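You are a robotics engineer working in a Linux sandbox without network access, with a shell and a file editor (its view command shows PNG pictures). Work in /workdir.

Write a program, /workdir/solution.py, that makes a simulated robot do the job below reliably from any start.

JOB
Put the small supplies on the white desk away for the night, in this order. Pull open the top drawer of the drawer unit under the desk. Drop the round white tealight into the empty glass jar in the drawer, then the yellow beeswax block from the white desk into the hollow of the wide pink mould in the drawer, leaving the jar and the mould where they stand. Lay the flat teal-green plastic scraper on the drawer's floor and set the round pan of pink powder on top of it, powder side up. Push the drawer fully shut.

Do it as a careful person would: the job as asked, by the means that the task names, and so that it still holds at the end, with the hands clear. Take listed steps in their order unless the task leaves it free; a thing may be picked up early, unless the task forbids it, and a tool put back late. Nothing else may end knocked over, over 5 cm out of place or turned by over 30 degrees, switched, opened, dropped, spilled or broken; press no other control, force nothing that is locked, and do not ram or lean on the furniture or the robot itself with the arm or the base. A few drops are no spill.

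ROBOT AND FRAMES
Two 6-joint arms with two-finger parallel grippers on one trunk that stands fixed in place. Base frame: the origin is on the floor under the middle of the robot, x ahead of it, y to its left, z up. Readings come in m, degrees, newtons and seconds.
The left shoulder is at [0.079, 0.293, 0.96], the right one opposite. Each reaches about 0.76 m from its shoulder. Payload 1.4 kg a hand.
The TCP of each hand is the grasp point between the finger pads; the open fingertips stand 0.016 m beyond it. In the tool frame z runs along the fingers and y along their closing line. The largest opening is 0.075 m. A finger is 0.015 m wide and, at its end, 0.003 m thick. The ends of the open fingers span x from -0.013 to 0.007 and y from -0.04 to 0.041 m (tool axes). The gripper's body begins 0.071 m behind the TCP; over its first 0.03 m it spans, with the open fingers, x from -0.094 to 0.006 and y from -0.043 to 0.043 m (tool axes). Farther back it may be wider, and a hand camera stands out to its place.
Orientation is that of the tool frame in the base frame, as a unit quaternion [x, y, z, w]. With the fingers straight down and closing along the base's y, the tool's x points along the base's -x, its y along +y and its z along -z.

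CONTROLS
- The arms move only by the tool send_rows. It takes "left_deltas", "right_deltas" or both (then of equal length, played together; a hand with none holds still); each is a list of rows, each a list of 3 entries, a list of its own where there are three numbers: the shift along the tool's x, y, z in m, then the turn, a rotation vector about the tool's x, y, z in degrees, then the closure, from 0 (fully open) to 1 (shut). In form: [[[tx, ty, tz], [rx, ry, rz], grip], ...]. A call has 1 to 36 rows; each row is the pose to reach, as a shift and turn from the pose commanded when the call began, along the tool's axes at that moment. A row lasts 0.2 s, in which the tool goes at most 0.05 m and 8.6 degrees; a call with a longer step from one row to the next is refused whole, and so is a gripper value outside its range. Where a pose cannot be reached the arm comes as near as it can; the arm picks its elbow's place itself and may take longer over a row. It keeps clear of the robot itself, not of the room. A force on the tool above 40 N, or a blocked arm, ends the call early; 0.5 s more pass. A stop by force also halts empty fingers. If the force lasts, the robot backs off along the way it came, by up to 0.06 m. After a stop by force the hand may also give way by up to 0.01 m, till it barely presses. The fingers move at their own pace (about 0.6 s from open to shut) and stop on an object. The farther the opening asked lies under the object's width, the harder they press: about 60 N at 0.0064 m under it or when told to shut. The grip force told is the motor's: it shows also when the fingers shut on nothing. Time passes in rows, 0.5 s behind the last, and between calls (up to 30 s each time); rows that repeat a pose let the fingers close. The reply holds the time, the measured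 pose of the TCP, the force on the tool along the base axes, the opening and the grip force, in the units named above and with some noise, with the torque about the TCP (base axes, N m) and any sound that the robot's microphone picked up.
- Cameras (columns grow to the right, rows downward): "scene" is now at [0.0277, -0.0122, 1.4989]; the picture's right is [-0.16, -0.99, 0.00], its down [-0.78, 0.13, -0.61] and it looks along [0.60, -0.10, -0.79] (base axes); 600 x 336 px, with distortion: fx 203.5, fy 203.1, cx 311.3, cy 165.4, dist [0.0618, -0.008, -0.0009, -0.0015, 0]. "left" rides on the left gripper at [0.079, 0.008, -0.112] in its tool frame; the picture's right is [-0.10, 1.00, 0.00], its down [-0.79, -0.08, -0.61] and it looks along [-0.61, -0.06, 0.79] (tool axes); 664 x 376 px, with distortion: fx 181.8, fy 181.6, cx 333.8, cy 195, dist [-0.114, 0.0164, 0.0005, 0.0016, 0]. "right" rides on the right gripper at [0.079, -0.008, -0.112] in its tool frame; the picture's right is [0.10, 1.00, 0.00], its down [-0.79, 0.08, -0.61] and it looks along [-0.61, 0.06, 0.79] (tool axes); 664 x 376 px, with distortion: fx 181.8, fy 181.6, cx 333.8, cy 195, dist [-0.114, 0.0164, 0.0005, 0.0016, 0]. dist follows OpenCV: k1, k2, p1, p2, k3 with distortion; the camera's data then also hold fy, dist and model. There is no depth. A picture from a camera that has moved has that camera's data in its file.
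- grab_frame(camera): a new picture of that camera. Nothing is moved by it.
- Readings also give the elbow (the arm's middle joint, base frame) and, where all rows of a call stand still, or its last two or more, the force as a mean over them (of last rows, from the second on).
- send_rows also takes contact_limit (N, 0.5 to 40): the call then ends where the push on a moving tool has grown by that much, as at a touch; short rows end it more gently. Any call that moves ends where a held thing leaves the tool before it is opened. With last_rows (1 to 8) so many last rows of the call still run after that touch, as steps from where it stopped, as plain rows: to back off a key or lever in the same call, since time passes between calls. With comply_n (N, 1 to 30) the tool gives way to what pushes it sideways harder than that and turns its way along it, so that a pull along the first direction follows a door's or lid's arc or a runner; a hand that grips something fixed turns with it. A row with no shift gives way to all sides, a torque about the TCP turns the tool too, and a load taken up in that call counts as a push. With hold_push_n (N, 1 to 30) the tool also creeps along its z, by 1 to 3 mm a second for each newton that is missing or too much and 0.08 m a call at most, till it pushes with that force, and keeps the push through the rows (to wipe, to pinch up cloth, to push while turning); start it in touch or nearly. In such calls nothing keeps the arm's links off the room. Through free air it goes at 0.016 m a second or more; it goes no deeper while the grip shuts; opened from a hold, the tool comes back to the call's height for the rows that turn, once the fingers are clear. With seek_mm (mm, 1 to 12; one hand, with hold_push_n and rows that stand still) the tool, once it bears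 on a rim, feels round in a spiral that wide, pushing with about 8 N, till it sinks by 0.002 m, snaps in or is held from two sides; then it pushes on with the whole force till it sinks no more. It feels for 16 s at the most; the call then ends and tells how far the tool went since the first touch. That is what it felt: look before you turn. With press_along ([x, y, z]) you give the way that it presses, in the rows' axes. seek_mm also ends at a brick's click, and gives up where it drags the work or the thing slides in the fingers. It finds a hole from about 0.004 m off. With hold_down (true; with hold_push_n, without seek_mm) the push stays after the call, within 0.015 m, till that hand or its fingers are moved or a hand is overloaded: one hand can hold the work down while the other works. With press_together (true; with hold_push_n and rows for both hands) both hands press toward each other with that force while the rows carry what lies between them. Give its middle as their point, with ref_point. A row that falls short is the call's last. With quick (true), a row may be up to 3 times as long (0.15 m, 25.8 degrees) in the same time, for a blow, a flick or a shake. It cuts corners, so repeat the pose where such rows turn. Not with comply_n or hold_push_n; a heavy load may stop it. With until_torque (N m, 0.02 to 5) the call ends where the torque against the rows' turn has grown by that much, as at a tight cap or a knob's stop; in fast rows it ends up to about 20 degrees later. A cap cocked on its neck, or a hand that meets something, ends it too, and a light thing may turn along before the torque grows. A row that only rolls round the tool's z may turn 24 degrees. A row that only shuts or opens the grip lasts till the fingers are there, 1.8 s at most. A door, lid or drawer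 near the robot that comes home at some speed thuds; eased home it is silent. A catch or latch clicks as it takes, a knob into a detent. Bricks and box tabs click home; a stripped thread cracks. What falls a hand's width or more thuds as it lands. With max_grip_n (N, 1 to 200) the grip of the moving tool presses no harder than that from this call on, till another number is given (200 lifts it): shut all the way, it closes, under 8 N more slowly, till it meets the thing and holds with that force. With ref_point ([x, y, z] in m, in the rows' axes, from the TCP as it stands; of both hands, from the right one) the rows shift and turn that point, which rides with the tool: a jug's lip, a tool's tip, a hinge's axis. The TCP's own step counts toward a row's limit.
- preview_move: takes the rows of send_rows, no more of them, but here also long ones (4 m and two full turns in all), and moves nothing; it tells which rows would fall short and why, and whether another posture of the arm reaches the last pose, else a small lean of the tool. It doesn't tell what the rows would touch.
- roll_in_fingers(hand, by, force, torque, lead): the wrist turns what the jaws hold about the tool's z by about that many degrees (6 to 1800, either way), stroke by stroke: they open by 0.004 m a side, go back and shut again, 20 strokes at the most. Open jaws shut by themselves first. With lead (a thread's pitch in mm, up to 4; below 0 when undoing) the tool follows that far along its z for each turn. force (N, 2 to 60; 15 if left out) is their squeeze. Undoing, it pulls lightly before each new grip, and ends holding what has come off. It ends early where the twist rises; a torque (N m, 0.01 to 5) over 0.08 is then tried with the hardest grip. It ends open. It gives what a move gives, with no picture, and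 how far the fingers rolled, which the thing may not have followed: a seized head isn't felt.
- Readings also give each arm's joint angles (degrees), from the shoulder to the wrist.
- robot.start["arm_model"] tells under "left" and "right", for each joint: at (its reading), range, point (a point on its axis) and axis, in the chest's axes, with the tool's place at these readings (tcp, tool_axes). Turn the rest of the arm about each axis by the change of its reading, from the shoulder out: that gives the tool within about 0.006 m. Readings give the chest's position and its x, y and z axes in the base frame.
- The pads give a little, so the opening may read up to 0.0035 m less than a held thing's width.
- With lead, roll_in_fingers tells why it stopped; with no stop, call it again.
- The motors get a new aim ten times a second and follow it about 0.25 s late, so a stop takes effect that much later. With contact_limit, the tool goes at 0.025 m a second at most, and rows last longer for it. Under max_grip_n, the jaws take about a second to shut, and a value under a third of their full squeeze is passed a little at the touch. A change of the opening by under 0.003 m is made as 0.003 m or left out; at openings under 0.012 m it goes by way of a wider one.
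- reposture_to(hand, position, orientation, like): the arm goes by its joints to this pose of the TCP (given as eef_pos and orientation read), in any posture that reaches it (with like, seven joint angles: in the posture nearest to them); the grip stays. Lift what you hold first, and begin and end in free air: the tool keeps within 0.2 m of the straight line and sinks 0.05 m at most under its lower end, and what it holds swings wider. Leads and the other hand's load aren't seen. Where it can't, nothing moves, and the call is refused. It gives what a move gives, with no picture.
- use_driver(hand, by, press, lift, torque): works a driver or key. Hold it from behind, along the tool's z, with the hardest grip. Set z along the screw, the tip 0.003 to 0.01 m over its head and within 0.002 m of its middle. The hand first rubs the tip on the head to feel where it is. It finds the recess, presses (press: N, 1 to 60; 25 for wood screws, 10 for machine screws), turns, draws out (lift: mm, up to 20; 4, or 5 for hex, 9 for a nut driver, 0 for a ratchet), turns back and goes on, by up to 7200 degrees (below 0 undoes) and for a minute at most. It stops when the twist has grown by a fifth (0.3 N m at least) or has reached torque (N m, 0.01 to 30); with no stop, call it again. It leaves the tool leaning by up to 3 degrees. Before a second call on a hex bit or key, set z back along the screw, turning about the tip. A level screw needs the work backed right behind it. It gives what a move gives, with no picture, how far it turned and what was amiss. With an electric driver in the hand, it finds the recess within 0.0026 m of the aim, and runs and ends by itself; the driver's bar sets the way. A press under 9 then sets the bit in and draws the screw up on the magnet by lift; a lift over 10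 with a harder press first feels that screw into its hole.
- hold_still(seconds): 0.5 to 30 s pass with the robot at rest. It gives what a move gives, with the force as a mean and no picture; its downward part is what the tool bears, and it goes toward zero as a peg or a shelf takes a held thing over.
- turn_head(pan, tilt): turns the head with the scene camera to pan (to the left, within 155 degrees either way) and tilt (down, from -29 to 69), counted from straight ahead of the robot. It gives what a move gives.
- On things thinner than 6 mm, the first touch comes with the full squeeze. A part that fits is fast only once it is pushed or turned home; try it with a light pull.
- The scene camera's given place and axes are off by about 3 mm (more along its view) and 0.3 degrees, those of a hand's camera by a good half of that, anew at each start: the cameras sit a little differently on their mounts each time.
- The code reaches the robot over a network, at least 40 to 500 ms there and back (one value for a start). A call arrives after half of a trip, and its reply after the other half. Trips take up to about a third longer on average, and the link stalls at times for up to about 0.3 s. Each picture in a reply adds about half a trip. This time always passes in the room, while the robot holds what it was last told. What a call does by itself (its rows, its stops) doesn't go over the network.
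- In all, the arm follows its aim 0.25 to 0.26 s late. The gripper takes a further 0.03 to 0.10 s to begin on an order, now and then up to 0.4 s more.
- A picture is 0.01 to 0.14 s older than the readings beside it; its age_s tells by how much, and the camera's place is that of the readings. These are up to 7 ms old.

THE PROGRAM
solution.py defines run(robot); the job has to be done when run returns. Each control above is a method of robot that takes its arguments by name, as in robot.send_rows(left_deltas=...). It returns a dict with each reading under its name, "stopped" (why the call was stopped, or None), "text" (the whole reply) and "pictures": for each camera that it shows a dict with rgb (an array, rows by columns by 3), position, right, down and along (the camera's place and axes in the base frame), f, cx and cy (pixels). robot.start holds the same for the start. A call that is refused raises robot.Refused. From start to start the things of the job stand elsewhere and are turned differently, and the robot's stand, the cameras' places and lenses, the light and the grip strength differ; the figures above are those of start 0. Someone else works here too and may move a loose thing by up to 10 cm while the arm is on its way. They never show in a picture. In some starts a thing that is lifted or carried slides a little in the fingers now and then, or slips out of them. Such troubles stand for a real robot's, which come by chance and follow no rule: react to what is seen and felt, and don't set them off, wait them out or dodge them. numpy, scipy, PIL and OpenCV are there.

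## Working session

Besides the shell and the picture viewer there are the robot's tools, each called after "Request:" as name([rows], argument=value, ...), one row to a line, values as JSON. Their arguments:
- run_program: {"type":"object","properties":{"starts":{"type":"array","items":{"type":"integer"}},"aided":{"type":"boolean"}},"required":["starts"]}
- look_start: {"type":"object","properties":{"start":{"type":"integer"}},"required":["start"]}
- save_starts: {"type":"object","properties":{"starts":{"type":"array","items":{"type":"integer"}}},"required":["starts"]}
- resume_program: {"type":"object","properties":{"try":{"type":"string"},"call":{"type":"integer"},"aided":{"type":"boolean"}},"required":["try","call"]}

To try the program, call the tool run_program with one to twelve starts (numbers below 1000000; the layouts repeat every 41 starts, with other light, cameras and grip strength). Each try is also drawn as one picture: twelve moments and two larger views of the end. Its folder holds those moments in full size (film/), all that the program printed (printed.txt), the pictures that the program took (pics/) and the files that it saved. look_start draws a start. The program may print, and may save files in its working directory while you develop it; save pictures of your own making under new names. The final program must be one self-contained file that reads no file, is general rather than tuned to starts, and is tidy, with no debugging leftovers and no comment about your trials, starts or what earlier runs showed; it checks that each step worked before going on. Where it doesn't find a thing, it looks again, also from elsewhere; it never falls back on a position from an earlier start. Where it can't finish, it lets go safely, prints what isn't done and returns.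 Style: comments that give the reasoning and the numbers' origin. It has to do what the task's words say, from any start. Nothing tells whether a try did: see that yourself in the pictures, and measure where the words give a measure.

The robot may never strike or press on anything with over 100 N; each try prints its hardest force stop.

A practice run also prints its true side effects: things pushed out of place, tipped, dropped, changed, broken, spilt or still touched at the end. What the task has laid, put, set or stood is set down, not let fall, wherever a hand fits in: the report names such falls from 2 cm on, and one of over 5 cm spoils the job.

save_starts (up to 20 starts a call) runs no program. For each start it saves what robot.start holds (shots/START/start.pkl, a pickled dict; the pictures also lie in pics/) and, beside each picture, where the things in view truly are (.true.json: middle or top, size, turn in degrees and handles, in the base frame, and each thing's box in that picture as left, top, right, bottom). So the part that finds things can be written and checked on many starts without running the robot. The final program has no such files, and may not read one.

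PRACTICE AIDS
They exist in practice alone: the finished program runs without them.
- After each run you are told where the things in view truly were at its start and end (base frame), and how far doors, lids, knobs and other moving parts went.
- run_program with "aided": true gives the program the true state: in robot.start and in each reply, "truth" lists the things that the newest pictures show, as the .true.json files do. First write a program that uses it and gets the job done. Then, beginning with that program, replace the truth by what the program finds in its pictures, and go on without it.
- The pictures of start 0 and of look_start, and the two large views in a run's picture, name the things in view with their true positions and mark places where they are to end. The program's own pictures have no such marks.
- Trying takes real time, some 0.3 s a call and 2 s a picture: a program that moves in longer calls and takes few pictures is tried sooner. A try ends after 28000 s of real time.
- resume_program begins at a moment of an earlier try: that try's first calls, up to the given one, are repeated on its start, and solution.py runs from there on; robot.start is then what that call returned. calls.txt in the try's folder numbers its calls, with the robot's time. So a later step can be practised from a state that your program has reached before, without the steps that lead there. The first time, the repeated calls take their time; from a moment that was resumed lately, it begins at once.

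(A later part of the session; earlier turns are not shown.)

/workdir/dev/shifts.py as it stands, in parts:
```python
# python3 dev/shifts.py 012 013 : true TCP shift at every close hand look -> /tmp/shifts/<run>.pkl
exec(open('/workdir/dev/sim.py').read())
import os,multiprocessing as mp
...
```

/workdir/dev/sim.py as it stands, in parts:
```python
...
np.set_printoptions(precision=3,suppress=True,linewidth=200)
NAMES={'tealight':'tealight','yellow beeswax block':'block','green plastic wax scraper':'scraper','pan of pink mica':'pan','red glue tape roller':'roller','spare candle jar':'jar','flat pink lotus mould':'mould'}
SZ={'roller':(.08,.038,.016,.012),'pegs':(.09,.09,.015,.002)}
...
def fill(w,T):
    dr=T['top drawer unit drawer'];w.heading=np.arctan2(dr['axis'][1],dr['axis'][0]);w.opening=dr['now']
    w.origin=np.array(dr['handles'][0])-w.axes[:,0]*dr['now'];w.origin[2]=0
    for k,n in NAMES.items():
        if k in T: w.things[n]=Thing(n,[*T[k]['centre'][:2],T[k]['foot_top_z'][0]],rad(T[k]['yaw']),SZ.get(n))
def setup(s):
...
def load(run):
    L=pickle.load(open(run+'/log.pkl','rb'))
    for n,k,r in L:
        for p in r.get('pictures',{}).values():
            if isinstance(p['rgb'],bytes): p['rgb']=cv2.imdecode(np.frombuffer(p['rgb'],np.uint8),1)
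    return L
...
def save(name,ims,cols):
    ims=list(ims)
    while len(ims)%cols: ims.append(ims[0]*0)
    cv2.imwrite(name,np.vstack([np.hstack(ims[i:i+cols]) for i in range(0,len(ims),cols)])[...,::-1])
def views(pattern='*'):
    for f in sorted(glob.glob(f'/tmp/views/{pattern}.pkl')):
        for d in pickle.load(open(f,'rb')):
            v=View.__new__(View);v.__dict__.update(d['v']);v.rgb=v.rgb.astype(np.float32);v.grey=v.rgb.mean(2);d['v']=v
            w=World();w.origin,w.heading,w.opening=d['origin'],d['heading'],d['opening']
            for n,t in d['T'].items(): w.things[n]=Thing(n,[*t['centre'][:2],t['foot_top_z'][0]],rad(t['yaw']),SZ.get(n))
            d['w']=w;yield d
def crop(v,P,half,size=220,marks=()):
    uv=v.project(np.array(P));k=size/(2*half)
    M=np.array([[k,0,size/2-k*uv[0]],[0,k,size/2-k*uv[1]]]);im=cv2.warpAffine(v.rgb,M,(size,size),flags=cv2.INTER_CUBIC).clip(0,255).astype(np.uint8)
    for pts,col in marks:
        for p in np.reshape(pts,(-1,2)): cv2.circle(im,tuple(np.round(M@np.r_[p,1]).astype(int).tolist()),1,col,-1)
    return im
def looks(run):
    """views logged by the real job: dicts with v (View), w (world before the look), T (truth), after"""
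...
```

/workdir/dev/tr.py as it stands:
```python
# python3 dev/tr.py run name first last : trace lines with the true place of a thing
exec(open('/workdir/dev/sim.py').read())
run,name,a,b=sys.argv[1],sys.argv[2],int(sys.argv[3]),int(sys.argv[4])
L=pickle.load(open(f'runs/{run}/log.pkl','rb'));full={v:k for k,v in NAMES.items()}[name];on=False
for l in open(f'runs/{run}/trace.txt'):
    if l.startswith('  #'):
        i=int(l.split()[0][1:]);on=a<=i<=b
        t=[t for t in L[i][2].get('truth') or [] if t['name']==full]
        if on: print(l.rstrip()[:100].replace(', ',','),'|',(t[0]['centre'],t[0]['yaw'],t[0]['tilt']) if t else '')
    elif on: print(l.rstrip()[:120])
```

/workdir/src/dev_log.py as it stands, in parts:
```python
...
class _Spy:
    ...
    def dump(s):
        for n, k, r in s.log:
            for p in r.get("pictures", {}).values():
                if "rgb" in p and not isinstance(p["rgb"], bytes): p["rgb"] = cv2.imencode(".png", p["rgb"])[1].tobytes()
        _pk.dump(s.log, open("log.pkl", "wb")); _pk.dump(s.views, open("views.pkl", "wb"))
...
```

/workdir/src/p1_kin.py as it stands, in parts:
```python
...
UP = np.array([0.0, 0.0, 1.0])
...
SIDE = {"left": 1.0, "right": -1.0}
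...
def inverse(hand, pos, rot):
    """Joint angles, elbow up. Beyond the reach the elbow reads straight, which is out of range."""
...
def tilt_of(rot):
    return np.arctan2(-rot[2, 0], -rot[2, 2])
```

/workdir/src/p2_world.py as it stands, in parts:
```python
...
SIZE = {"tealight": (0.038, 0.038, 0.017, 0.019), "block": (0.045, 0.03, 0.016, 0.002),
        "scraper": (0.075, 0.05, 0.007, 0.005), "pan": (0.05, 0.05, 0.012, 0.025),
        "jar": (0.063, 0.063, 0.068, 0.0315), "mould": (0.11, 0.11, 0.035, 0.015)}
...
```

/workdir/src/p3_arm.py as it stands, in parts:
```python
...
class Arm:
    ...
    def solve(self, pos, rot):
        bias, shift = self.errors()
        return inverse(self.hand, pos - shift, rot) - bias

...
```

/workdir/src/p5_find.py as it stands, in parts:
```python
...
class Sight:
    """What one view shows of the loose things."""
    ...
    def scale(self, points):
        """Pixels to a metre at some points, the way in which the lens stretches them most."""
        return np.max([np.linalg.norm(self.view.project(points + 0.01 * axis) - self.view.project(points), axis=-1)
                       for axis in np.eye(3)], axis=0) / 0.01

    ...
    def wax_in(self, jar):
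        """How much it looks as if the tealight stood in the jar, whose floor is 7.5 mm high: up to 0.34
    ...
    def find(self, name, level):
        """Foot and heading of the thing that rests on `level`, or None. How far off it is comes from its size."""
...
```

View /tmp/a.png

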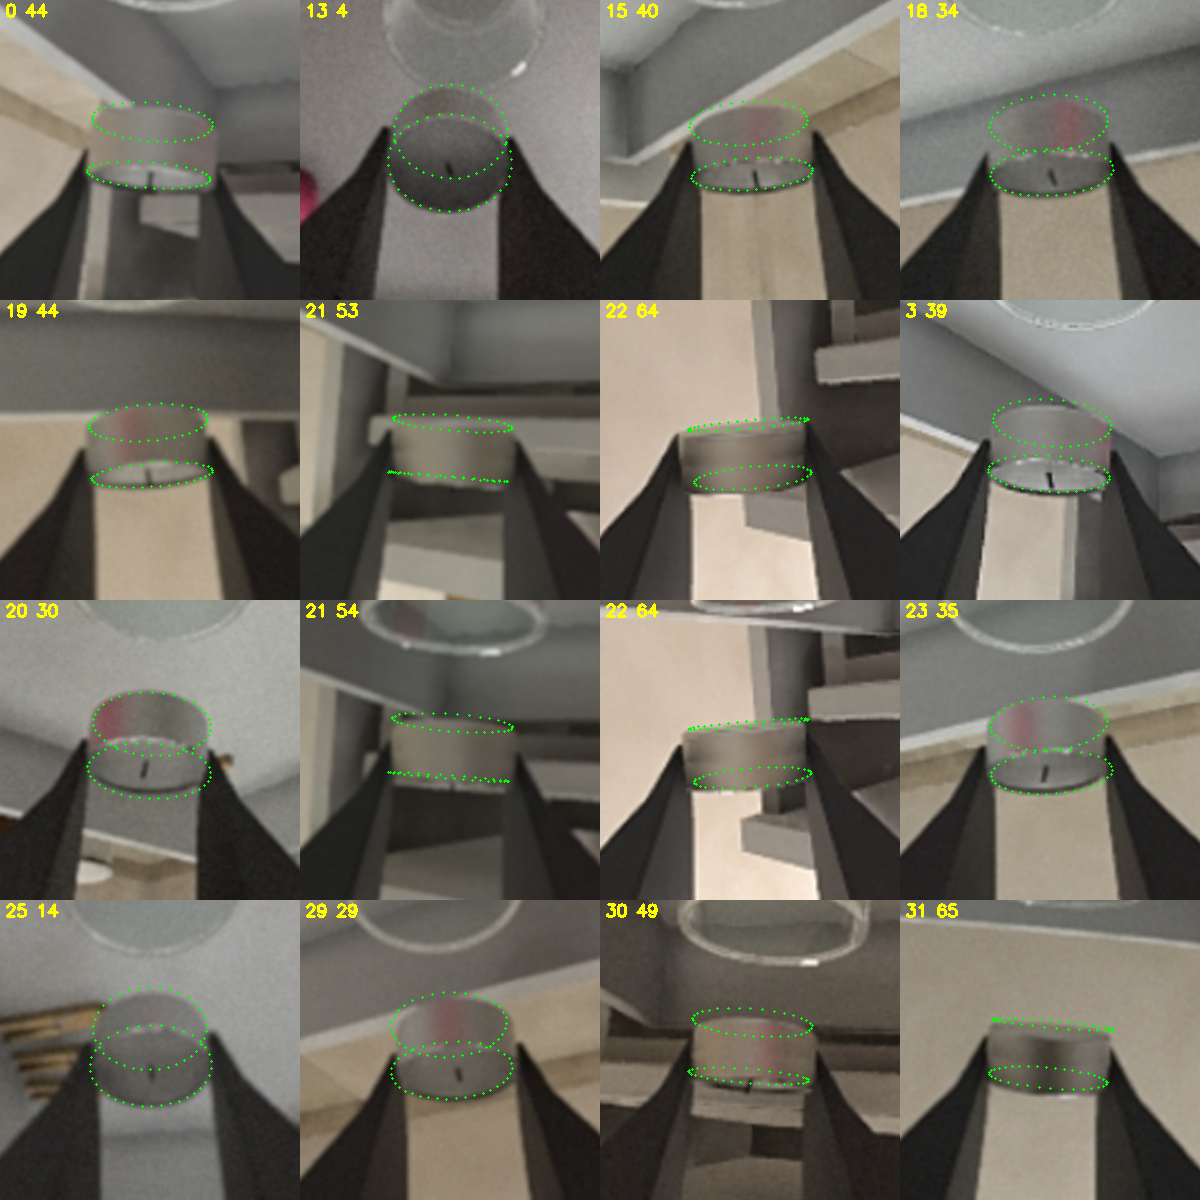

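```bash
cd /workdir && cat > /tmp/w15.py <<'E'
exec(open('/workdir/dev/sim.py').read())
import os
from multiprocessing import Pool
def one(run):
    out=[]
    for d in looks(run):
        if d['cam']=='scene' or len(d['seen'])<1: continue
        v=d['v'];w=d['w2'];T=d['T'];s=Sight(v,w);F={}
        for n in d['seen']:
            if n not in w.things or n not in T: continue
            fit=s.find(n,w.things[n].pos[2])
            if fit is None: continue
            h=SIZE[n][2]*UP*(1 if n in('jar','tealight','pan') else .5)
            true=np.r_[T[n]['centre'][:2],T[n]['foot_top_z'][0]]+h
            if np.linalg.norm(fit[:3]+h-true)<.04: F[n]=(fit[:3]+h-v.pos,true)
        out.append(dict(run=run,i=d['i'],F=F,pos=v.pos,tilt=np.degrees(tilt_of(d['pose'][1])),load=d['load'] and d['load']['name'],shift=d['shift']))
    return out
runs=[os.path.basename(os.path.dirname(f)) for f in sorted(glob.glob('/workdir/runs/02[145]*/views.pkl'))]
with Pool(2) as p: R=sum(p.map(one,runs),[])
pickle.dump(R,open('/tmp/ranges.pkl','wb'))
E
time python3 /tmp/w15.py; cat > /tmp/w16.py <<'E'
import pickle,numpy as np
R=pickle.load(open('/tmp/ranges.pkl','rb'));rows=[]
for d in R:
    F=d['F']
    if len(F)<2: continue
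    A=np.zeros((3,3));b=np.zeros(3)
    for n,(s,t) in F.items():
        u=s/np.linalg.norm(s);P=(np.eye(3)-np.outer(u,u))/(0.001**2+0.004**2*(s@s));A+=P;b+=P@t
    c=np.linalg.solve(A,b);C=np.linalg.inv(A)
    for n,(s,t) in F.items():
        u=s/np.linalg.norm(s);r=np.linalg.norm(t-c);sig=np.sqrt(u@C@u)
        if sig/r<.02 and r<.3: rows.append((n,np.degrees(np.arcsin(-u[2])),r,100*(np.linalg.norm(s)/r-1)))
for n in ('tealight','jar','block','mould','scraper','pan'):
    X=np.array([r[1:] for r in rows if r[0]==n]);print(n,end=': ')
    for lo,hi in((0,20),(20,27),(27,35),(35,45),(45,60),(60,90)):
        k=(X[:,0]>=lo)&(X[:,0]<hi)
        if k.any(): print('%d-%d n%d %.1f+-%.1f'%(lo,hi,k.sum(),np.median(X[k,2]),X[k,2].std()),end=' | ')
    print()
E
python3 /tmp/w16.py
```

```text
tealight: 0-20 n4 5.2+-1.3 | 20-27 n1 2.0+-0.0 | 27-35 n4 -0.1+-0.4 | 35-45 n6 -1.1+-0.5 | 45-60 n8 -1.2+-0.6 | 60-90 n1 -1.8+-0.0 | 
jar: 0-20 n3 -0.9+-2.8 | 20-27 n10 -2.6+-4.2 | 27-35 n6 -0.2+-2.1 | 35-45 n22 -0.3+-0.7 | 45-60 n21 0.5+-1.1 | 60-90 n12 0.6+-0.8 | 
block: 0-20 n8 0.8+-0.3 | 20-27 n5 0.7+-0.9 | 27-35 n13 2.5+-2.1 | 35-45 n10 -0.3+-4.7 | 45-60 n7 0.5+-2.1 | 60-90 n7 1.7+-2.0 | 
mould: 27-35 n23 -0.8+-2.4 | 35-45 n25 -0.7+-1.5 | 45-60 n30 -0.3+-3.2 | 60-90 n9 0.0+-0.5 | 
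scraper: 0-20 n2 -0.5+-0.4 | 20-27 n12 -1.0+-1.0 | 27-35 n17 -1.4+-1.3 | 35-45 n18 -1.5+-1.5 | 45-60 n46 -2.3+-3.1 | 60-90 n29 -1.7+-0.7 | 
pan: 0-20 n15 -1.7+-0.9 | 20-27 n24 -0.5+-1.4 | 27-35 n25 -1.3+-1.0 | 35-45 n11 -0.3+-1.2 | 45-60 n8 0.6+-1.5 | 60-90 n1 1.7+-0.0 | 
real	1m0.971s
user	1m51.909s
sys	0m1.286s
```

```bash
cd /workdir && cat > /tmp/w12.py <<'E'
exec(open('/workdir/dev/sim.py').read())
import os,re
for f in sorted(glob.glob(f'/workdir/runs/{sys.argv[1]}*/log.pkl')):
    run=os.path.dirname(f)
    try: L=pickle.load(open(f,'rb'))
    except Exception: continue
    last={};held={};out=[];D=None
    for i,(n,k,r) in enumerate(L):
        if 'left_eef_pos' not in r: continue
        for t in r.get('truth') or []:
            if t['name']=='top drawer unit drawer': D=t
        for t in r.get('truth') or []:
            if t['name'] not in NAMES or 'centre' not in t or D is None: continue
            nm=NAMES[t['name']];p=np.array(t['centre'])
            if nm=='block' and np.cross(D['axis'],p-D['centre'])[2]<-.9: continue
            hs=[h for h in SIDE if np.linalg.norm(p-r[h+'_eef_pos'])<.05 and r[h+'_grip_force']>8 and r[h+'_width']>.02]
            if hs:
                h=hs[0];rot=Rotation.from_quat(r[h+'_orientation']).as_matrix();loc=(p-r[h+'_eef_pos'])@rot
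                if nm in held and held[nm][0]==h:
                    dd=np.linalg.norm(loc-held[nm][1]);dt=abs(t['tilt']-held[nm][2])
                    if dd>.011 or dt>4: out.append('#%d %s slid %s tilt %d->%d'%(i,nm,np.round(1000*(loc-held[nm][1])).astype(int),held[nm][2],t['tilt']))
                held[nm]=(h,loc,t['tilt']);last.pop(nm,None)
            else:
                held.pop(nm,None)
                near=min(np.linalg.norm(p-r[h+'_eef_pos']) for h in SIDE)
                q=p-np.array(D['axis'])*D['now']*(p[2]<.64)
                if nm in last and np.linalg.norm(q-last[nm][0])>.012 and near>.06 and last[nm][2]>.06 and (p[2]>.7 or D['now']>.53 and last[nm][3]>.53): out.append('#%d-%d %s moved %.0f'%(last[nm][1],i,nm,1000*np.linalg.norm(q-last[nm][0])))
                last[nm]=(q,i,near,D['now'])
    if out: print(os.path.basename(run),out[:6])
E
python3 /tmp/w12.py 01[2-9]; python3 /tmp/w12.py 02[145]
```

```text
012_start7 ['#48-49 tealight moved 73', '#64 tealight slid [ -5 -16  -1] tilt 0->2', '#86 block slid [-16  -6   0] tilt 0->1', '#96 mould slid [-8  8 -7] tilt 0->0', '#119 scraper slid [ 10 -17  -1] tilt 1->6', '#150 pan slid [-6 -7 -9] tilt 0->1']
013_start0 ['#90 block slid [-10   6   4] tilt 0->1', '#135 mould slid [13 12  0] tilt 0->0', '#136 mould slid [-10  -7   3] tilt 0->0', '#178 scraper slid [15 12  1] tilt 1->1', '#205 pan slid [ 9 14  2] tilt 0->1']
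013_start22 ['#196 block slid [-3 -3  2] tilt 0->6']
013_start3 ['#45 tealight slid [-7 12  0] tilt 0->1', '#60-62 scraper moved 67', '#150 scraper slid [14  6 -4] tilt 1->1']
014_start1 ['#56 tealight slid [ 3 -5  4] tilt 1->10', '#90 mould slid [-9 -4 -5] tilt 0->0', '#127-129 pan moved 60', '#162 scraper slid [ -6  -1 -17] tilt 0->0']
014_start2 ['#63 tealight slid [-7  9  9] tilt 0->6', '#94 block slid [11 17  1] tilt 0->2', '#148 scraper slid [16 11 -3] tilt 1->1', '#178 pan slid [15 15 -1] tilt 1->1', '#187 scraper slid [12 -3 -2] tilt 0->0', '#188 scraper slid [-14   3  -7] tilt 0->0']
014_start22 ['#195 scraper slid [14  4 -7] tilt 0->3', '#226 pan slid [10  7 -9] tilt 2->1']
014_start3 ['#51 tealight slid [-7  9 -1] tilt 0->1', '#131 scraper slid [-8 -8 17] tilt 1->1']
014_start4 ['#189 pan slid [-12   5  -5] tilt 1->1', '#194 scraper slid [-10   0 -12] tilt 0->0']
014_start5 ['#108-110 scraper moved 80', '#165 scraper slid [  1   3 -15] tilt 0->0']
014_start6 ['#47-48 tealight moved 86', '#92 block slid [-11   9   1] tilt 1->0', '#164 scraper slid [ 4 11  1] tilt 2->1', '#197 pan slid [ 8 11 -2] tilt 0->1', '#203 scraper slid [-21   2  -1] tilt 0->0', '#204 scraper slid [21  0  4] tilt 0->0']
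016_start10 ['#153 pan slid [10  7  0] tilt 0->1']
016_start11 ['#116 scraper slid [-13 -10   7] tilt 0->2', '#161 scraper slid [-11  -1  -4] tilt 0->0', '#163 scraper slid [-9  7 -2] tilt 0->0']
016_start12 ['#59 tealight slid [-10   7  -2] tilt 1->0', '#150 scraper slid [ 4 14  0] tilt 2->2', '#165-165 jar moved 459', '#165-166 jar moved 459', '#179 pan slid [ 7 12 -1] tilt 1->0', '#185 scraper slid [-11   2   0] tilt 0->0']
016_start14 ['#22-24 tealight moved 70']
016_start17 ['#106 block slid [-4  0  1] tilt 0->5', '#113 mould slid [-14  -2  -9] tilt 0->0', '#161 scraper slid [16 21 -1] tilt 1->2', '#194 pan slid [15 14 -4] tilt 1->1']
016_start21 ['#147 mould slid [-11  -4 -13] tilt 0->0', '#150 mould slid [11 -3 -6] tilt 0->0']
016_start22 ['#177 scraper slid [14  6 -8] tilt 1->3', '#207 pan slid [ 10   9 -10] tilt 0->1', '#214 scraper slid [ -8 -12  -4] tilt 0->0', '#215 scraper slid [10 12  6] tilt 0->0', '#219 scraper slid [-9 -6 -5] tilt 0->0']
016_start3 ['#49 tealight slid [-8 11  0] tilt 0->1', '#150 scraper slid [ 9 16  4] tilt 0->1', '#179 pan slid [13  0  1] tilt 0->0']
016_start9 ['#111 scraper slid [  7 -12  -2] tilt 1->1', '#139 pan slid [ -1 -14   0] tilt 0->0', '#144 scraper slid [ -3  -1 -16] tilt 0->0']
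021_start0 ['#121 block slid [-10   5   4] tilt 1->0', '#174-175 scraper moved 49', '#221 scraper slid [13 11  2] tilt 2->0', '#254 pan slid [10 14  1] tilt 1->1']
021_start14 ['#177 scraper slid [ -7   2 -15] tilt 0->0']
021_start16 ['#149-149 jar moved 501', '#149-150 jar moved 501', '#150-150 jar moved 501', '#150-151 jar moved 501', '#151-151 jar moved 501', '#151-153 jar moved 501']
021_start21 ['#368 mould slid [ -9  -1 -15] tilt 0->0', '#532 scraper slid [-11 -10   2] tilt 1->1', '#584 pan slid [-12 -10   9] tilt 2->2', '#601 scraper slid [ -8   1 -14] tilt 0->0']
021_start4 ['#199 scraper slid [-9  6 -4] tilt 1->2', '#214-215 pan moved 46', '#215-216 pan moved 41', '#290 pan slid [-9  5 -6] tilt 1->1', '#297 scraper slid [-12  -2 -12] tilt 0->0']
021_start7 ['#73 tealight slid [-11 -18   1] tilt 1->0', '#98 block slid [-12  -7   5] tilt 1->6', '#174 pan slid [ -4 -12  -1] tilt 1->0']
024_start0 ['#195 scraper slid [10 16  2] tilt 1->1', '#227 pan slid [ 9 15  2] tilt 1->1']
024_start13 ['#132 scraper slid [  3 -12   2] tilt 1->3']
024_start15 ['#48-49 tealight moved 58', '#126 scraper slid [-11   1   0] tilt 1->1', '#161 pan slid [-3 13  1] tilt 1->2']
024_start18 ['#134 scraper slid [ 4 12 -2] tilt 1->2', '#167 pan slid [-3 12  1] tilt 0->1', '#174 scraper slid [ -4   0 -15] tilt 0->0']
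024_start21 ['#138 block slid [35 -1 -5] tilt 1->6', '#139 block slid [-40   0   6] tilt 6->1', '#147 mould slid [-13  -4 -11] tilt 0->0', '#230 scraper slid [-13  -9   0] tilt 1->1', '#248-249 pan moved 68', '#273 pan slid [-7 -7  6] tilt 1->2']
024_start22 ['#268 block slid [ 4 -2  5] tilt 0->5', '#563 block slid [ 4 -3  4] tilt 0->6', '#711 block slid [ 2 -3  2] tilt 0->5', '#809 scraper slid [11  4 -9] tilt 1->1', '#843 pan slid [  9   7 -11] tilt 0->0']
024_start3 ['#146 scraper slid [11 15  5] tilt 0->1']
025_start20 ['#197 scraper slid [-14   2 -10] tilt 0->0']
025_start21 ['#140 block slid [-15   0   3] tilt 3->1', '#154 mould slid [-11  -4 -12] tilt 0->0', '#234 scraper slid [-17  -6  -5] tilt 4->2', '#273 pan slid [-15  -9   8] tilt 1->1', '#283 scraper slid [-13   0 -14] tilt 0->0', '#285 scraper slid [-8  2 -7] tilt 0->0']
025_start23 ['#177 scraper slid [ -1  -2 -17] tilt 0->0']
025_start25 ['#88-89 tealight moved 98', '#223 scraper slid [  0   1 -14] tilt 0->0']
025_start29 ['#142 scraper slid [ 0 12 -3] tilt 0->2', '#177 pan slid [ 2 13 -2] tilt 0->2', '#188 scraper slid [ -1   0 -16] tilt 0->0']
025_start30 ['#90 block slid [11  6  0] tilt 1->2']
025_start31 ['#119 mould slid [ -9   0 -15] tilt 0->0']
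```

```bash
cd /workdir && cat > /tmp/w17.py <<'E'
exec(open('/workdir/dev/sim.py').read())
import os
ims=[]
for run in sys.argv[1:]:
    n=0;m=0
    for d in looks(run):
        if 'jar' not in d['w2'].things or 'tealight' not in d['T'] or d['cam']=='scene' or 'jar' not in d['seen']: continue
        inj=d['T']['tealight']['centre'][2]<.58
        if not inj and (m or d['load']): continue
        if n>=5: break
        m=1;n+=1
        v=d['v'];j=d['w2'].things['jar'];s=Sight(v,d['w2'])
        im=crop(v,j.pos+.035*UP,.06*s.scale(j.pos+.035*UP),200);cv2.putText(im,'%s %d %s %.2f'%(run[9:],d['i'],d['T']['tealight']['tilt'] if inj else '-',s.wax_in(j)),(3,14),0,.5,(255,255,0),1);ims.append(im)
save('/tmp/a.png',ims,6)
E
python3 /tmp/w17.py 025_start22 016_start12 025_start30 025_start31 024_start22 025_start21 025_start23 025_start20 025_start29;  python3 dev/tr.py 025_start31 tealight 50 62
```

```text
  #50 grab_frame {'camera': 'right'} | ([0.576, 0.192, 0.758], -114.0, 0)
L50 r rol peg sh[3 2 4] 0.8s
move tealight right [ 65.  65.  45. 315.] [ 0.4859 -0.2785  0.603 ] True
  #51 105.4 r n=3 [0.4333,-0.2677,0.699] F[5.2,1.8,-2.1] w=0.075 g=0.0 | ([0.576, 0.192, 0.758], -114.0, 0)
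  #52 110.9 r n=24 [0.5787,0.1828,0.7984] F[-1.7,-2.3,0.6] w=0.075 g=0.0 | ([0.576, 0.192, 0.758], -114.0, 0)
  #53 hold_still {'seconds': 0.5} | ([0.576, 0.192, 0.758], -114.0, 0)
  #54 grab_frame {'camera': 'right'} | ([0.576, 0.192, 0.758], -114.0, 0)
L54 r tea[12,7] blo[4,5] rol peg sh[ 1 -5 -5] 0.2s
  #55 114.7 r n=8 [0.5747,0.1769,0.8625] F[0.4,0.4,-2.7] w=0.075 g=0.0 | ([0.576, 0.192, 0.758], -114.0, 0)
  #56 hold_still {'seconds': 0.5} | ([0.576, 0.192, 0.758], -114.0, 0)
  #57 grab_frame {'camera': 'right'} | ([0.576, 0.192, 0.758], -114.0, 0)
L57 r tea[12,6] rol peg sh[ 2  0 -4] 0.2s
  #58 118.1 r n=6 [0.5838,0.1876,0.8432] F[-5.9,-5.1,1.3] w=0.075 g=0.1 | ([0.576, 0.192, 0.758], -114.0, 0)
  #59 hold_still {'seconds': 0.5} | ([0.576, 0.192, 0.758], -114.0, 0)
  #60 grab_frame {'camera': 'right'} | ([0.576, 0.192, 0.758], -114.0, 0)
L60 r tea[12,7] rol peg sh[ 3 -1 -4] 0.2s
  #61 122.4 r n=11 [0.5833,0.1879,0.7653] F[-3.5,-2.7,2.3] w=0.075 g=0.1 | ([0.576, 0.192, 0.758], -114.0, 0)
  #62 123.5 r n=2 [0.5846,0.1891,0.7673] F[-2.1,-1.6,-0.3] w=0.075 g=0.1 | ([0.576, 0.192, 0.758], -114.0, 0)
```

View /tmp/a.png

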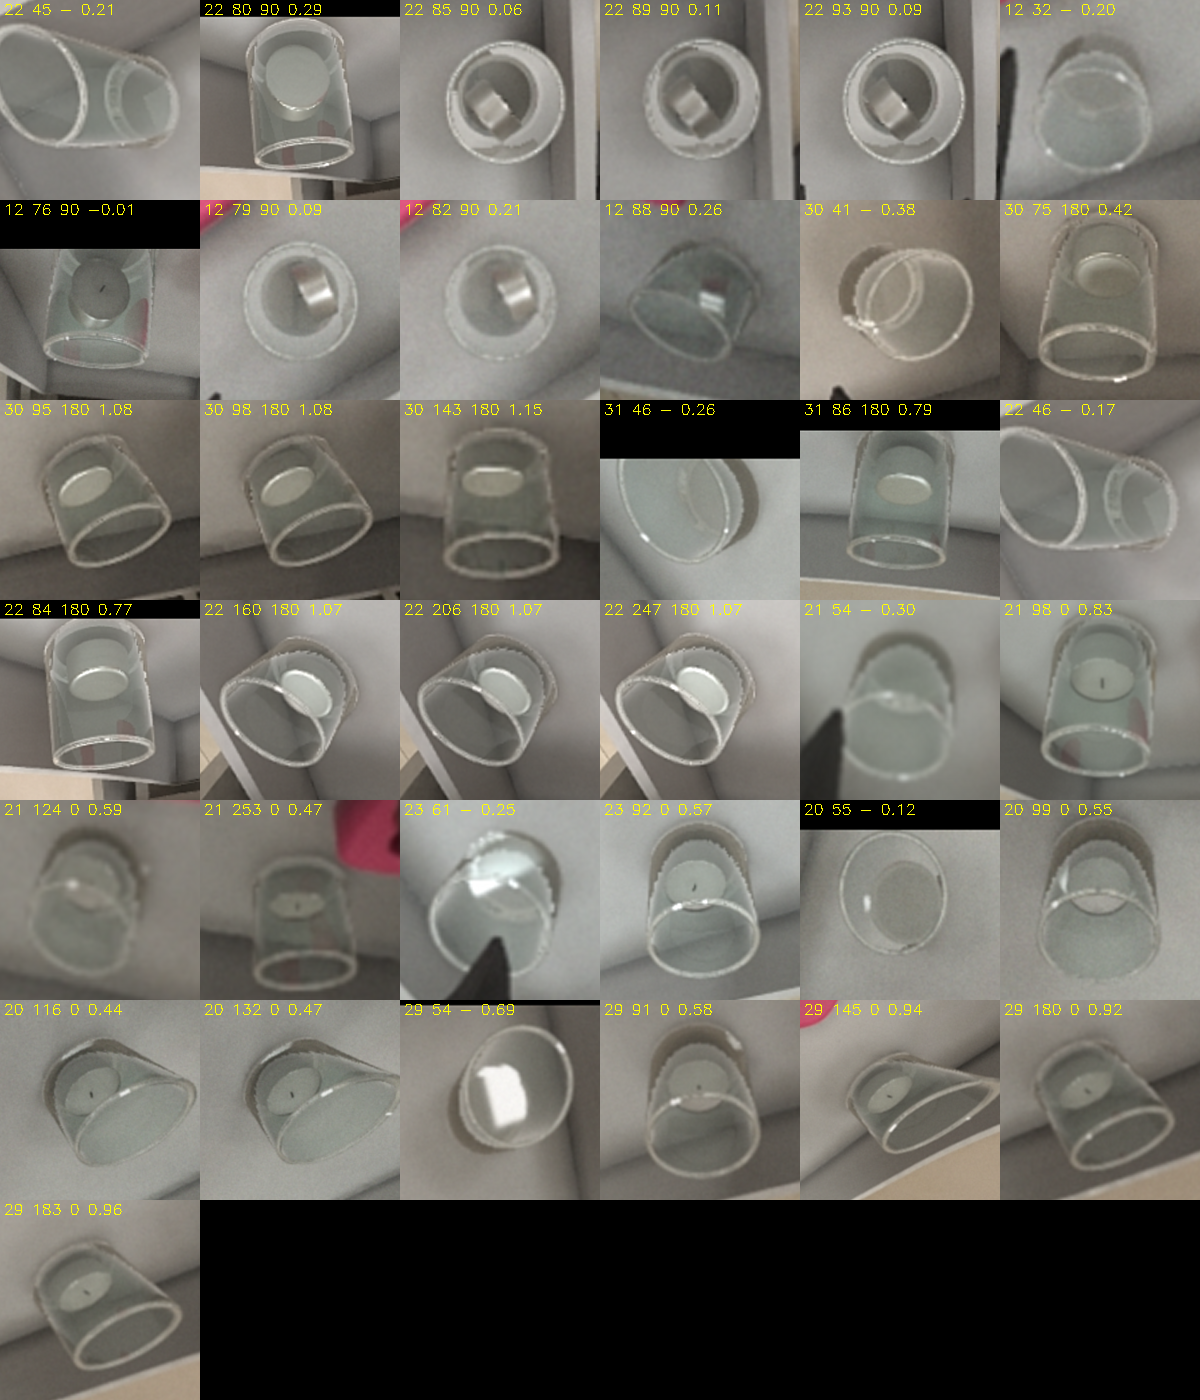

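```bash
cd /workdir && python3 dev/tr.py 025_start21 scraper 160 186 | cut -c1-170; python3 dev/tr.py 025_start25 scraper 238 254 | cut -c1-120
```

```text
  #160 284.1 l n=7 [0.5359,0.0241,0.6167] F[0.0,1.0,-1.3] w=0.0373 g=0.1 | ([0.766, 0.254, 0.753], -63.0, 0)
  #161 285.6 l n=3 [0.5357,0.0242,0.6166] F[1.6,-0.2,-2.7] w=0.075 g=0.1 | ([0.766, 0.254, 0.753], -63.0, 0)
  #162 hold_still {'seconds': 0.5} | ([0.766, 0.254, 0.753], -63.0, 0)
  #163 grab_frame {'camera': 'left'} | ([0.766, 0.254, 0.753], -63.0, 0)
L163 l mou[1,-5] rol peg sh[-5  4  3] 0.4s
in mould 1013 1882
drag scraper left [0.7534 0.262  0.7691] [ 0.7537 -0.5033 -0.4226] [-0.1915  0.1607  0.    ]
  #164 292.5 l n=3 [0.5346,0.0247,0.6168] F[2.1,-0.3,-2.4] w=0.0 g=10.9 | ([0.766, 0.254, 0.753], -63.0, 0)
  #165 297.3 l n=19 [0.7744,0.2543,0.8021] F[10.7,0.3,-0.7] w=0.0 g=10.3 | ([0.766, 0.254, 0.753], -63.0, 0)
  #166 hold_still {'seconds': 0.5} | ([0.766, 0.254, 0.753], -63.0, 0)
  #167 hold_still {'seconds': 0.5} | ([0.766, 0.254, 0.753], -63.0, 0)
  #168 grab_frame {'camera': 'left'} | ([0.766, 0.254, 0.753], -63.0, 0)
L168 l scr[-1,1] pan[0,1] rol peg sh[-10  -5   0] 0.2s
  #169 301.7 l n=4 [0.7749,0.264,0.7864] F[0.3,-0.5,1.3] w=0.0 g=10.5 | ([0.766, 0.254, 0.753], -63.0, 0)
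  #170 hold_still {'seconds': 0.5} | ([0.766, 0.254, 0.753], -63.0, 0)
  #171 grab_frame {'camera': 'left'} | ([0.766, 0.254, 0.753], -63.0, 0)
L171 l scr[0,1] pan[0,1] rol peg sh[-12  -6   1] 0.2s
  #172 305.5 l n=7 [0.7744,0.2631,0.7466] F[8.5,-0.1,-2.7] w=0.0 g=10.8 | ([0.766, 0.254, 0.753], -63.0, 0)
  #173 306.7 l n=2 [0.7793,0.2639,0.7514] F[10.2,0.5,-3.2] w=0.0 g=10.2 | ([0.766, 0.254, 0.753], -63.0, 0)
  #174 307.8 l n=2 [0.7735,0.2631,0.7383] F[9.7,0.1,-3.2] w=0.0 g=11.2 | ([0.766, 0.254, 0.753], -63.0, 0)
  #175 308.9 l n=2 [0.7738,0.2635,0.7294] F[8.8,0.2,-5.3] w=0.0 g=10.9 | ([0.766, 0.254, 0.753], -63.0, 0)
  #176 310.6 l n=2 [0.7864,0.2643,0.7534] F[-3.7,-1.0,3.2] w=0.0 g=10.4 stopped in row 2 (left h | ([0.764, 0.254, 0.753], -63.0, 0)
!! 176 stopped in row 2 (left hand): the arm was blocked; the commanded pose is now the measured one ['stopped in row 2 
  #177 311.6 l n=0 [0.8,0.2629,0.7908] F[-1.3,-0.2,3.4] w=0.0 g=10.4 | ([0.779, 0.254, 0.753], -63.0, 0)
  #178 315.3 l n=12 [0.7893,0.2662,0.7941] F[-6.0,0.4,0.4] w=0.0 g=0.0 stopped in row 12 (left h | ([0.777, 0.254, 0.753], -63.0, 0)
!! 178 stopped in row 12 (left hand): the force on the tool passed its limit at 40 N (the readings are from after the st
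  #179 316.2 l n=0 [0.7807,0.266,0.7714] F[-3.1,-0.4,-1.4] w=0.0 g=0.0 | ([0.777, 0.254, 0.753], -63.0, 0)
  #180 317.6 l n=2 [0.778,0.2648,0.7702] F[-12.5,0.8,3.9] w=0.0 g=0.1 | ([0.777, 0.254, 0.753], -63.0, 0)
  #181 318.7 l n=2 [0.7793,0.2653,0.7739] F[-3.1,-0.6,2.0] w=0.0 g=0.1 | ([0.777, 0.254, 0.753], -63.0, 0)
  #182 319.8 l n=2 [0.7752,0.2646,0.7677] F[-14.4,-0.3,3.3] w=0.0 g=0.1 | ([0.777, 0.254, 0.753], -63.0, 0)
  #183 320.9 l n=2 [0.7761,0.2644,0.7676] F[-13.3,0.7,4.0] w=0.0 g=0.0 | ([0.777, 0.254, 0.753], -63.0, 0)
  #184 322.0 l n=2 [0.7764,0.2653,0.7687] F[-7.4,-0.9,1.9] w=0.0 g=0.0 | ([0.777, 0.254, 0.753], -63.0, 0)
  #185 323.2 l n=2 [0.7774,0.2636,0.7696] F[-3.4,0.4,1.3] w=0.0 g=0.1 | ([0.777, 0.254, 0.753], -63.0, 0)
  #186 324.3 l n=2 [0.7769,0.2642,0.7702] F[3.8,0.8,-0.1] w=0.0 g=0.0 | ([0.777, 0.254, 0.753], -63.0, 0)
  #238 428.4 r n=3 [0.0659,-0.5262,1.0274] F[0.4,-0.1,0.0] w=0.0416 g=0.1 | ([0.503, 0.041, 0.541], 149.0, 0)
  #239 433.2 r n=21 [0.3822,-0.3404,0.6014] F[-0.1,-1.4,1.3] w=0.0416 g=0.1 | ([0.503, 0.041, 0.541], 149.0, 0)
  #240 hold_still {'seconds': 0.5} | ([0.503, 0.041, 0.541], 149.0, 0)
  #241 grab_frame {'camera': 'right'} | ([0.503, 0.041, 0.541], 149.0, 0)
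  #242 436.8 r n=6 [0.3977,-0.3167,0.5827] F[-1.1,-1.6,4.2] w=0.0416 g=0.1 | ([0.503, 0.041, 0.541], 149.0, 0)
  #243 438.7 r n=6 [0.4098,-0.2997,0.5687] F[-1.1,-1.0,4.0] w=0.0416 g=0.1 | ([0.503, 0.041, 0.541], 149.0, 0)
  #244 441.8 r n=7 [0.4102,-0.2996,0.5684] F[-1.8,-0.5,1.7] w=0.0114 g=32.6 | ([0.503, 0.041, 0.541], 149.0, 0)
held 0.0114 [-0.      0.0045 -0.003 ] [ 0.0006 -0.0002 -0.0004]
  #245 448.8 r n=32 [0.4081,0.2247,0.5735] F[-5.6,-7.9,9.0] w=0.0112 g=32.6 | ([0.503, 0.558, 0.541], 149.0, 0)
  #246 450.1 r n=3 [0.408,0.2332,0.5738] F[-3.9,-6.7,6.5] w=0.0112 g=32.3 | ([0.503, 0.566, 0.541], 149.0, 0)
  #247 451.4 r n=3 [0.4079,0.2394,0.5742] F[-1.7,-3.9,4.8] w=0.0112 g=32.6 | ([0.503, 0.572, 0.541], 149.0, 0)
  #248 452.8 r n=3 [0.4089,0.2437,0.5746] F[0.5,1.2,0.6] w=0.0112 g=33.0 stopped in row 3 (right | ([0.503, 0.576, 0.541
!! 248 stopped in row 3 (right hand): the force on the tool passed its limit at 44 N (the readings are from after the st
  #249 453.7 r n=0 [0.4093,0.2433,0.5746] F[-0.3,-0.2,1.0] w=0.0112 g=32.8 | ([0.503, 0.576, 0.541], 149.0, 0)
  #250 454.9 r n=3 [0.4091,0.2438,0.5747] F[4.4,5.5,-4.6] w=0.0116 g=33.1 stopped in row 3 (righ | ([0.503, 0.576, 0.541
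!! 250 stopped in row 3 (right hand): the force on the tool passed its limit at 41 N (the readings are from after the st
  #251 455.8 r n=0 [0.4094,0.2434,0.5746] F[0.3,0.0,-0.5] w=0.0116 g=33.6 | ([0.503, 0.576, 0.541], 149.0, 0)
opening 0.0 0.0025873459074183813 2 0.0116
  #252 457.3 r n=4 [0.4105,0.242,0.5751] F[6.6,9.6,-9.3] w=0.0114 g=33.1 | ([0.503, 0.575, 0.541], 149.0, 0)
  #253 459.2 r n=3 [0.4104,0.2418,0.5745] F[-0.4,-0.4,0.2] w=0.0424 g=0.1 | ([0.503, 0.575, 0.541], 149.0, 0)
  #254 462.3 r n=12 [0.3811,0.2024,0.599] F[3.8,5.3,-8.6] w=0.0424 g=0.0 | ([0.503, 0.575, 0.541], 149.0, 0)
```

```bash
cd /workdir && cat > /tmp/w18.py <<'E'
exec(open('/workdir/dev/sim.py').read())
run,hand,a,b=sys.argv[1],sys.argv[2],int(sys.argv[3]),int(sys.argv[4])
L=pickle.load(open(f'runs/{run}/log.pkl','rb'));V={d['i']:d for d in pickle.load(open(f'runs/{run}/views.pkl','rb'))}
for i in range(a,b+1):
    n,k,r=L[i]
    if hand+'_eef_pos' in r:
        pos=np.array(r[hand+'_eef_pos']);rot=Rotation.from_quat(r[hand+'_orientation']).as_matrix();q=inverse(hand,pos,rot)
        rows=k.get(hand+'_deltas')
        print(i,n[:6],pos,np.round(np.degrees(q),1),r[hand+'_joint angles'],rows and (np.round(1000*rot@rows[-1][0]),np.round(rows[-1][1],1)))
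    if i in V and V[i]['pose']: print('   pose',V[i]['pose'][0],'d',np.round(1000*(V[i]['pose'][0]-pos)),np.round(np.degrees(Rotation.from_matrix(V[i]['pose'][1]@rot.T).as_rotvec()),1))
E
python3 /tmp/w18.py 025_start21 left 164 192
```

```text
164 send_r [0.535 0.025 0.617] [-30.   74.5  85.5 -23.6  -0.5   1.1] [30.0, 74.5, 0.0, 85.5, -23.7, 89.4, -1.2] (array([0., 0., 0.]), array([0., 0., 0.]))
165 send_r [0.774 0.254 0.802] [  0.4  79.4  38.9   6.2 -31.8  77.1] [-0.4, 79.4, 0.0, 38.9, 6.3, 58.2, -77.0] (array([114., -45., 344.]), array([ -3.3, -16.8,  59.3]))
166 hold_s [0.773 0.255 0.8  ] [  0.5  79.3  39.4   6.1 -31.9  77.1] [-0.5, 79.4, 0.0, 39.3, 6.1, 58.2, -77.0] None
167 hold_s [0.773 0.255 0.8  ] [  0.4  79.2  39.6   5.9 -31.7  76.9] [-0.5, 79.4, 0.0, 39.3, 6.1, 58.2, -77.0] None
   pose [0.752 0.254 0.823] d [-21.  -1.  23.] [-0.5 -5.4  1.3]
169 send_r [0.775 0.264 0.786] [  1.3  82.3  35.9   7.2 -32.1  77.7] [-1.3, 82.3, 0.0, 36.1, 7.1, 57.8, -77.7] (array([  4.,  11., -10.]), array([-0.2,  0.1,  0.1]))
170 hold_s [0.775 0.264 0.786] [  1.3  82.4  35.9   7.2 -32.1  77.7] [-1.3, 82.3, 0.0, 36.1, 7.1, 57.8, -77.7] None
   pose [0.751 0.263 0.81 ] d [-24.  -1.  24.] [-0.5 -5.3  1.3]
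172 send_r [0.774 0.263 0.747] [  1.3  91.   26.2   9.7 -32.5  77.8] [-1.3, 90.7, 0.0, 26.8, 9.4, 57.6, -77.9] (array([  2.,  -1., -30.]), array([0. , 0. , 0.2]))
173 send_r [0.779 0.264 0.751] [  1.4  92.   24.3   9.1 -32.6  77.9] [-1.4, 91.9, 0.0, 24.4, 9.0, 57.4, -77.9] (array([5., 1., 9.]), array([-1.3, -0.3,  0.3]))
174 send_r [0.773 0.263 0.738] [  1.5  93.3  23.2  10.7 -33.3  77.9] [-1.5, 93.3, 0.0, 23.3, 10.7, 56.7, -77.9] (array([-2., -1., -3.]), array([ 0.8, -0.8, -0.4]))
175 send_r [0.774 0.264 0.729] [  1.4  95.5  20.9  10.5 -33.   77.9] [-1.5, 95.6, 0.0, 20.8, 10.6, 56.9, -77.9] (array([ 0.,  2., -7.]), array([-0.3,  0.6,  0.1]))
176 send_r [0.786 0.264 0.753] [  1.4  95.5  18.5   8.7 -32.8  77.8] [-1.5, 95.9, 0.0, 17.7, 9.2, 57.1, -77.8] (array([ 1.,  1., -8.]), array([-0.5,  0.2,  0.3]))
177 repost [0.8   0.263 0.791] [  1.3  95.6  13.8   8.6 -33.   77.9] [-1.3, 94.8, 0.0, 15.5, 7.5, 57.0, -77.8] None
178 send_r [0.789 0.266 0.794] [  1.5  85.8  30.6   4.7 -32.6  78.7] [-1.5, 85.7, 0.0, 30.8, 4.5, 57.4, -78.6] (array([-10.,  -1.,  -5.]), array([ 2.8,  1.3, -1.4]))
179 repost [0.781 0.266 0.771] [  1.5  87.3  30.2   7.  -32.6  78.7] [-1.6, 87.3, 0.0, 30.2, 6.9, 57.3, -78.7] None
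180 send_r [0.778 0.265 0.77 ] [  1.5  86.4  31.8   7.  -32.8  78.9] [-1.4, 86.3, 0.0, 32.0, 6.8, 57.3, -78.8] (array([-15.,  -3., -30.]), array([ 4. ,  0.5, -2.4]))
181 send_r [0.779 0.265 0.774] [  1.4  85.8  32.5   6.2 -32.5  78.9] [-1.4, 85.9, 0.0, 32.4, 6.4, 57.6, -78.9] (array([ 0., -0.,  2.]), array([-0.4,  0.6,  0.5]))
182 send_r [0.775 0.265 0.768] [  1.2  84.8  35.4   5.1 -31.6  78.8] [-1.2, 84.9, 0.0, 35.2, 5.2, 58.4, -78.8] (array([-0., -1.,  2.]), array([ 0. ,  0.2, -0. ]))
183 send_r [0.776 0.264 0.768] [  0.8  84.1  37.3   3.1 -30.   78.8] [-0.8, 84.2, 0.0, 37.2, 3.2, 60.0, -78.9] (array([-1.,  0., -4.]), array([-0.5,  1.3,  0.3]))
184 send_r [0.776 0.265 0.769] [  0.6  83.5  38.6   2.  -29.   78.8] [-0.7, 83.6, 0.0, 38.4, 2.3, 61.0, -78.9] (array([ 0.,  0., -0.]), array([-0.6,  1. ,  0.5]))
185 send_r [0.777 0.264 0.77 ] [  0.3  83.4  38.5   2.  -27.9  79. ] [-0.2, 83.5, 0.0, 38.6, 1.9, 62.2, -79.0] (array([ 0., -1.,  1.]), array([-0.4,  0.9,  0.3]))
186 send_r [0.777 0.264 0.77 ] [  0.   82.7  40.    1.1 -26.7  79.1] [0.0, 82.7, 0.0, 40.0, 1.0, 63.3, -79.0] (array([-1.,  1., -4.]), array([0.1, 0.8, 0.1]))
187 send_r [0.777 0.266 0.768] [  0.1  82.9  39.8   1.3 -26.2  78.9] [-0.1, 82.9, 0.0, 39.8, 1.3, 63.7, -78.9] (array([-1.,  3., -1.]), array([ 0.4,  0.2, -0.5]))
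188 send_r [0.774 0.265 0.763] [  0.   83.1  39.9   2.  -26.4  78.9] [0.0, 83.0, 0.0, 40.2, 1.8, 63.7, -78.9] (array([-3.,  0., -7.]), array([ 0.8,  0.2, -0.5]))
189 send_r [0.771 0.266 0.755] [  0.1  83.2  40.8   1.5 -26.2  78.8] [-0.1, 83.2, 0.0, 40.9, 1.7, 63.7, -78.9] (array([-3.,  0., -7.]), array([ 0.8,  0.2, -0.5]))
190 send_r [0.768 0.267 0.751] [  0.2  83.3  41.2   1.9 -26.4  78.8] [-0.1, 83.2, 0.0, 41.3, 2.0, 63.7, -78.8] (array([-3.,  0., -7.]), array([ 0.8,  0.3, -0.5]))
191 send_r [0.766 0.268 0.745] [  0.2  83.8  41.1   2.1 -26.   78.4] [-0.2, 83.7, 0.0, 41.2, 2.1, 64.0, -78.5] (array([-3.,  0., -7.]), array([ 0.8,  0.3, -0.5]))
192 send_r [0.586 0.419 0.749] [ 23.3  55.3 103.7 -21.9 -49.7  95.1] [-23.3, 55.3, 0.0, 103.7, -22.0, 40.3, -95.0] (array([-180.,  163.,  -25.]), array([-0. , -5.6, -4.4]))
```

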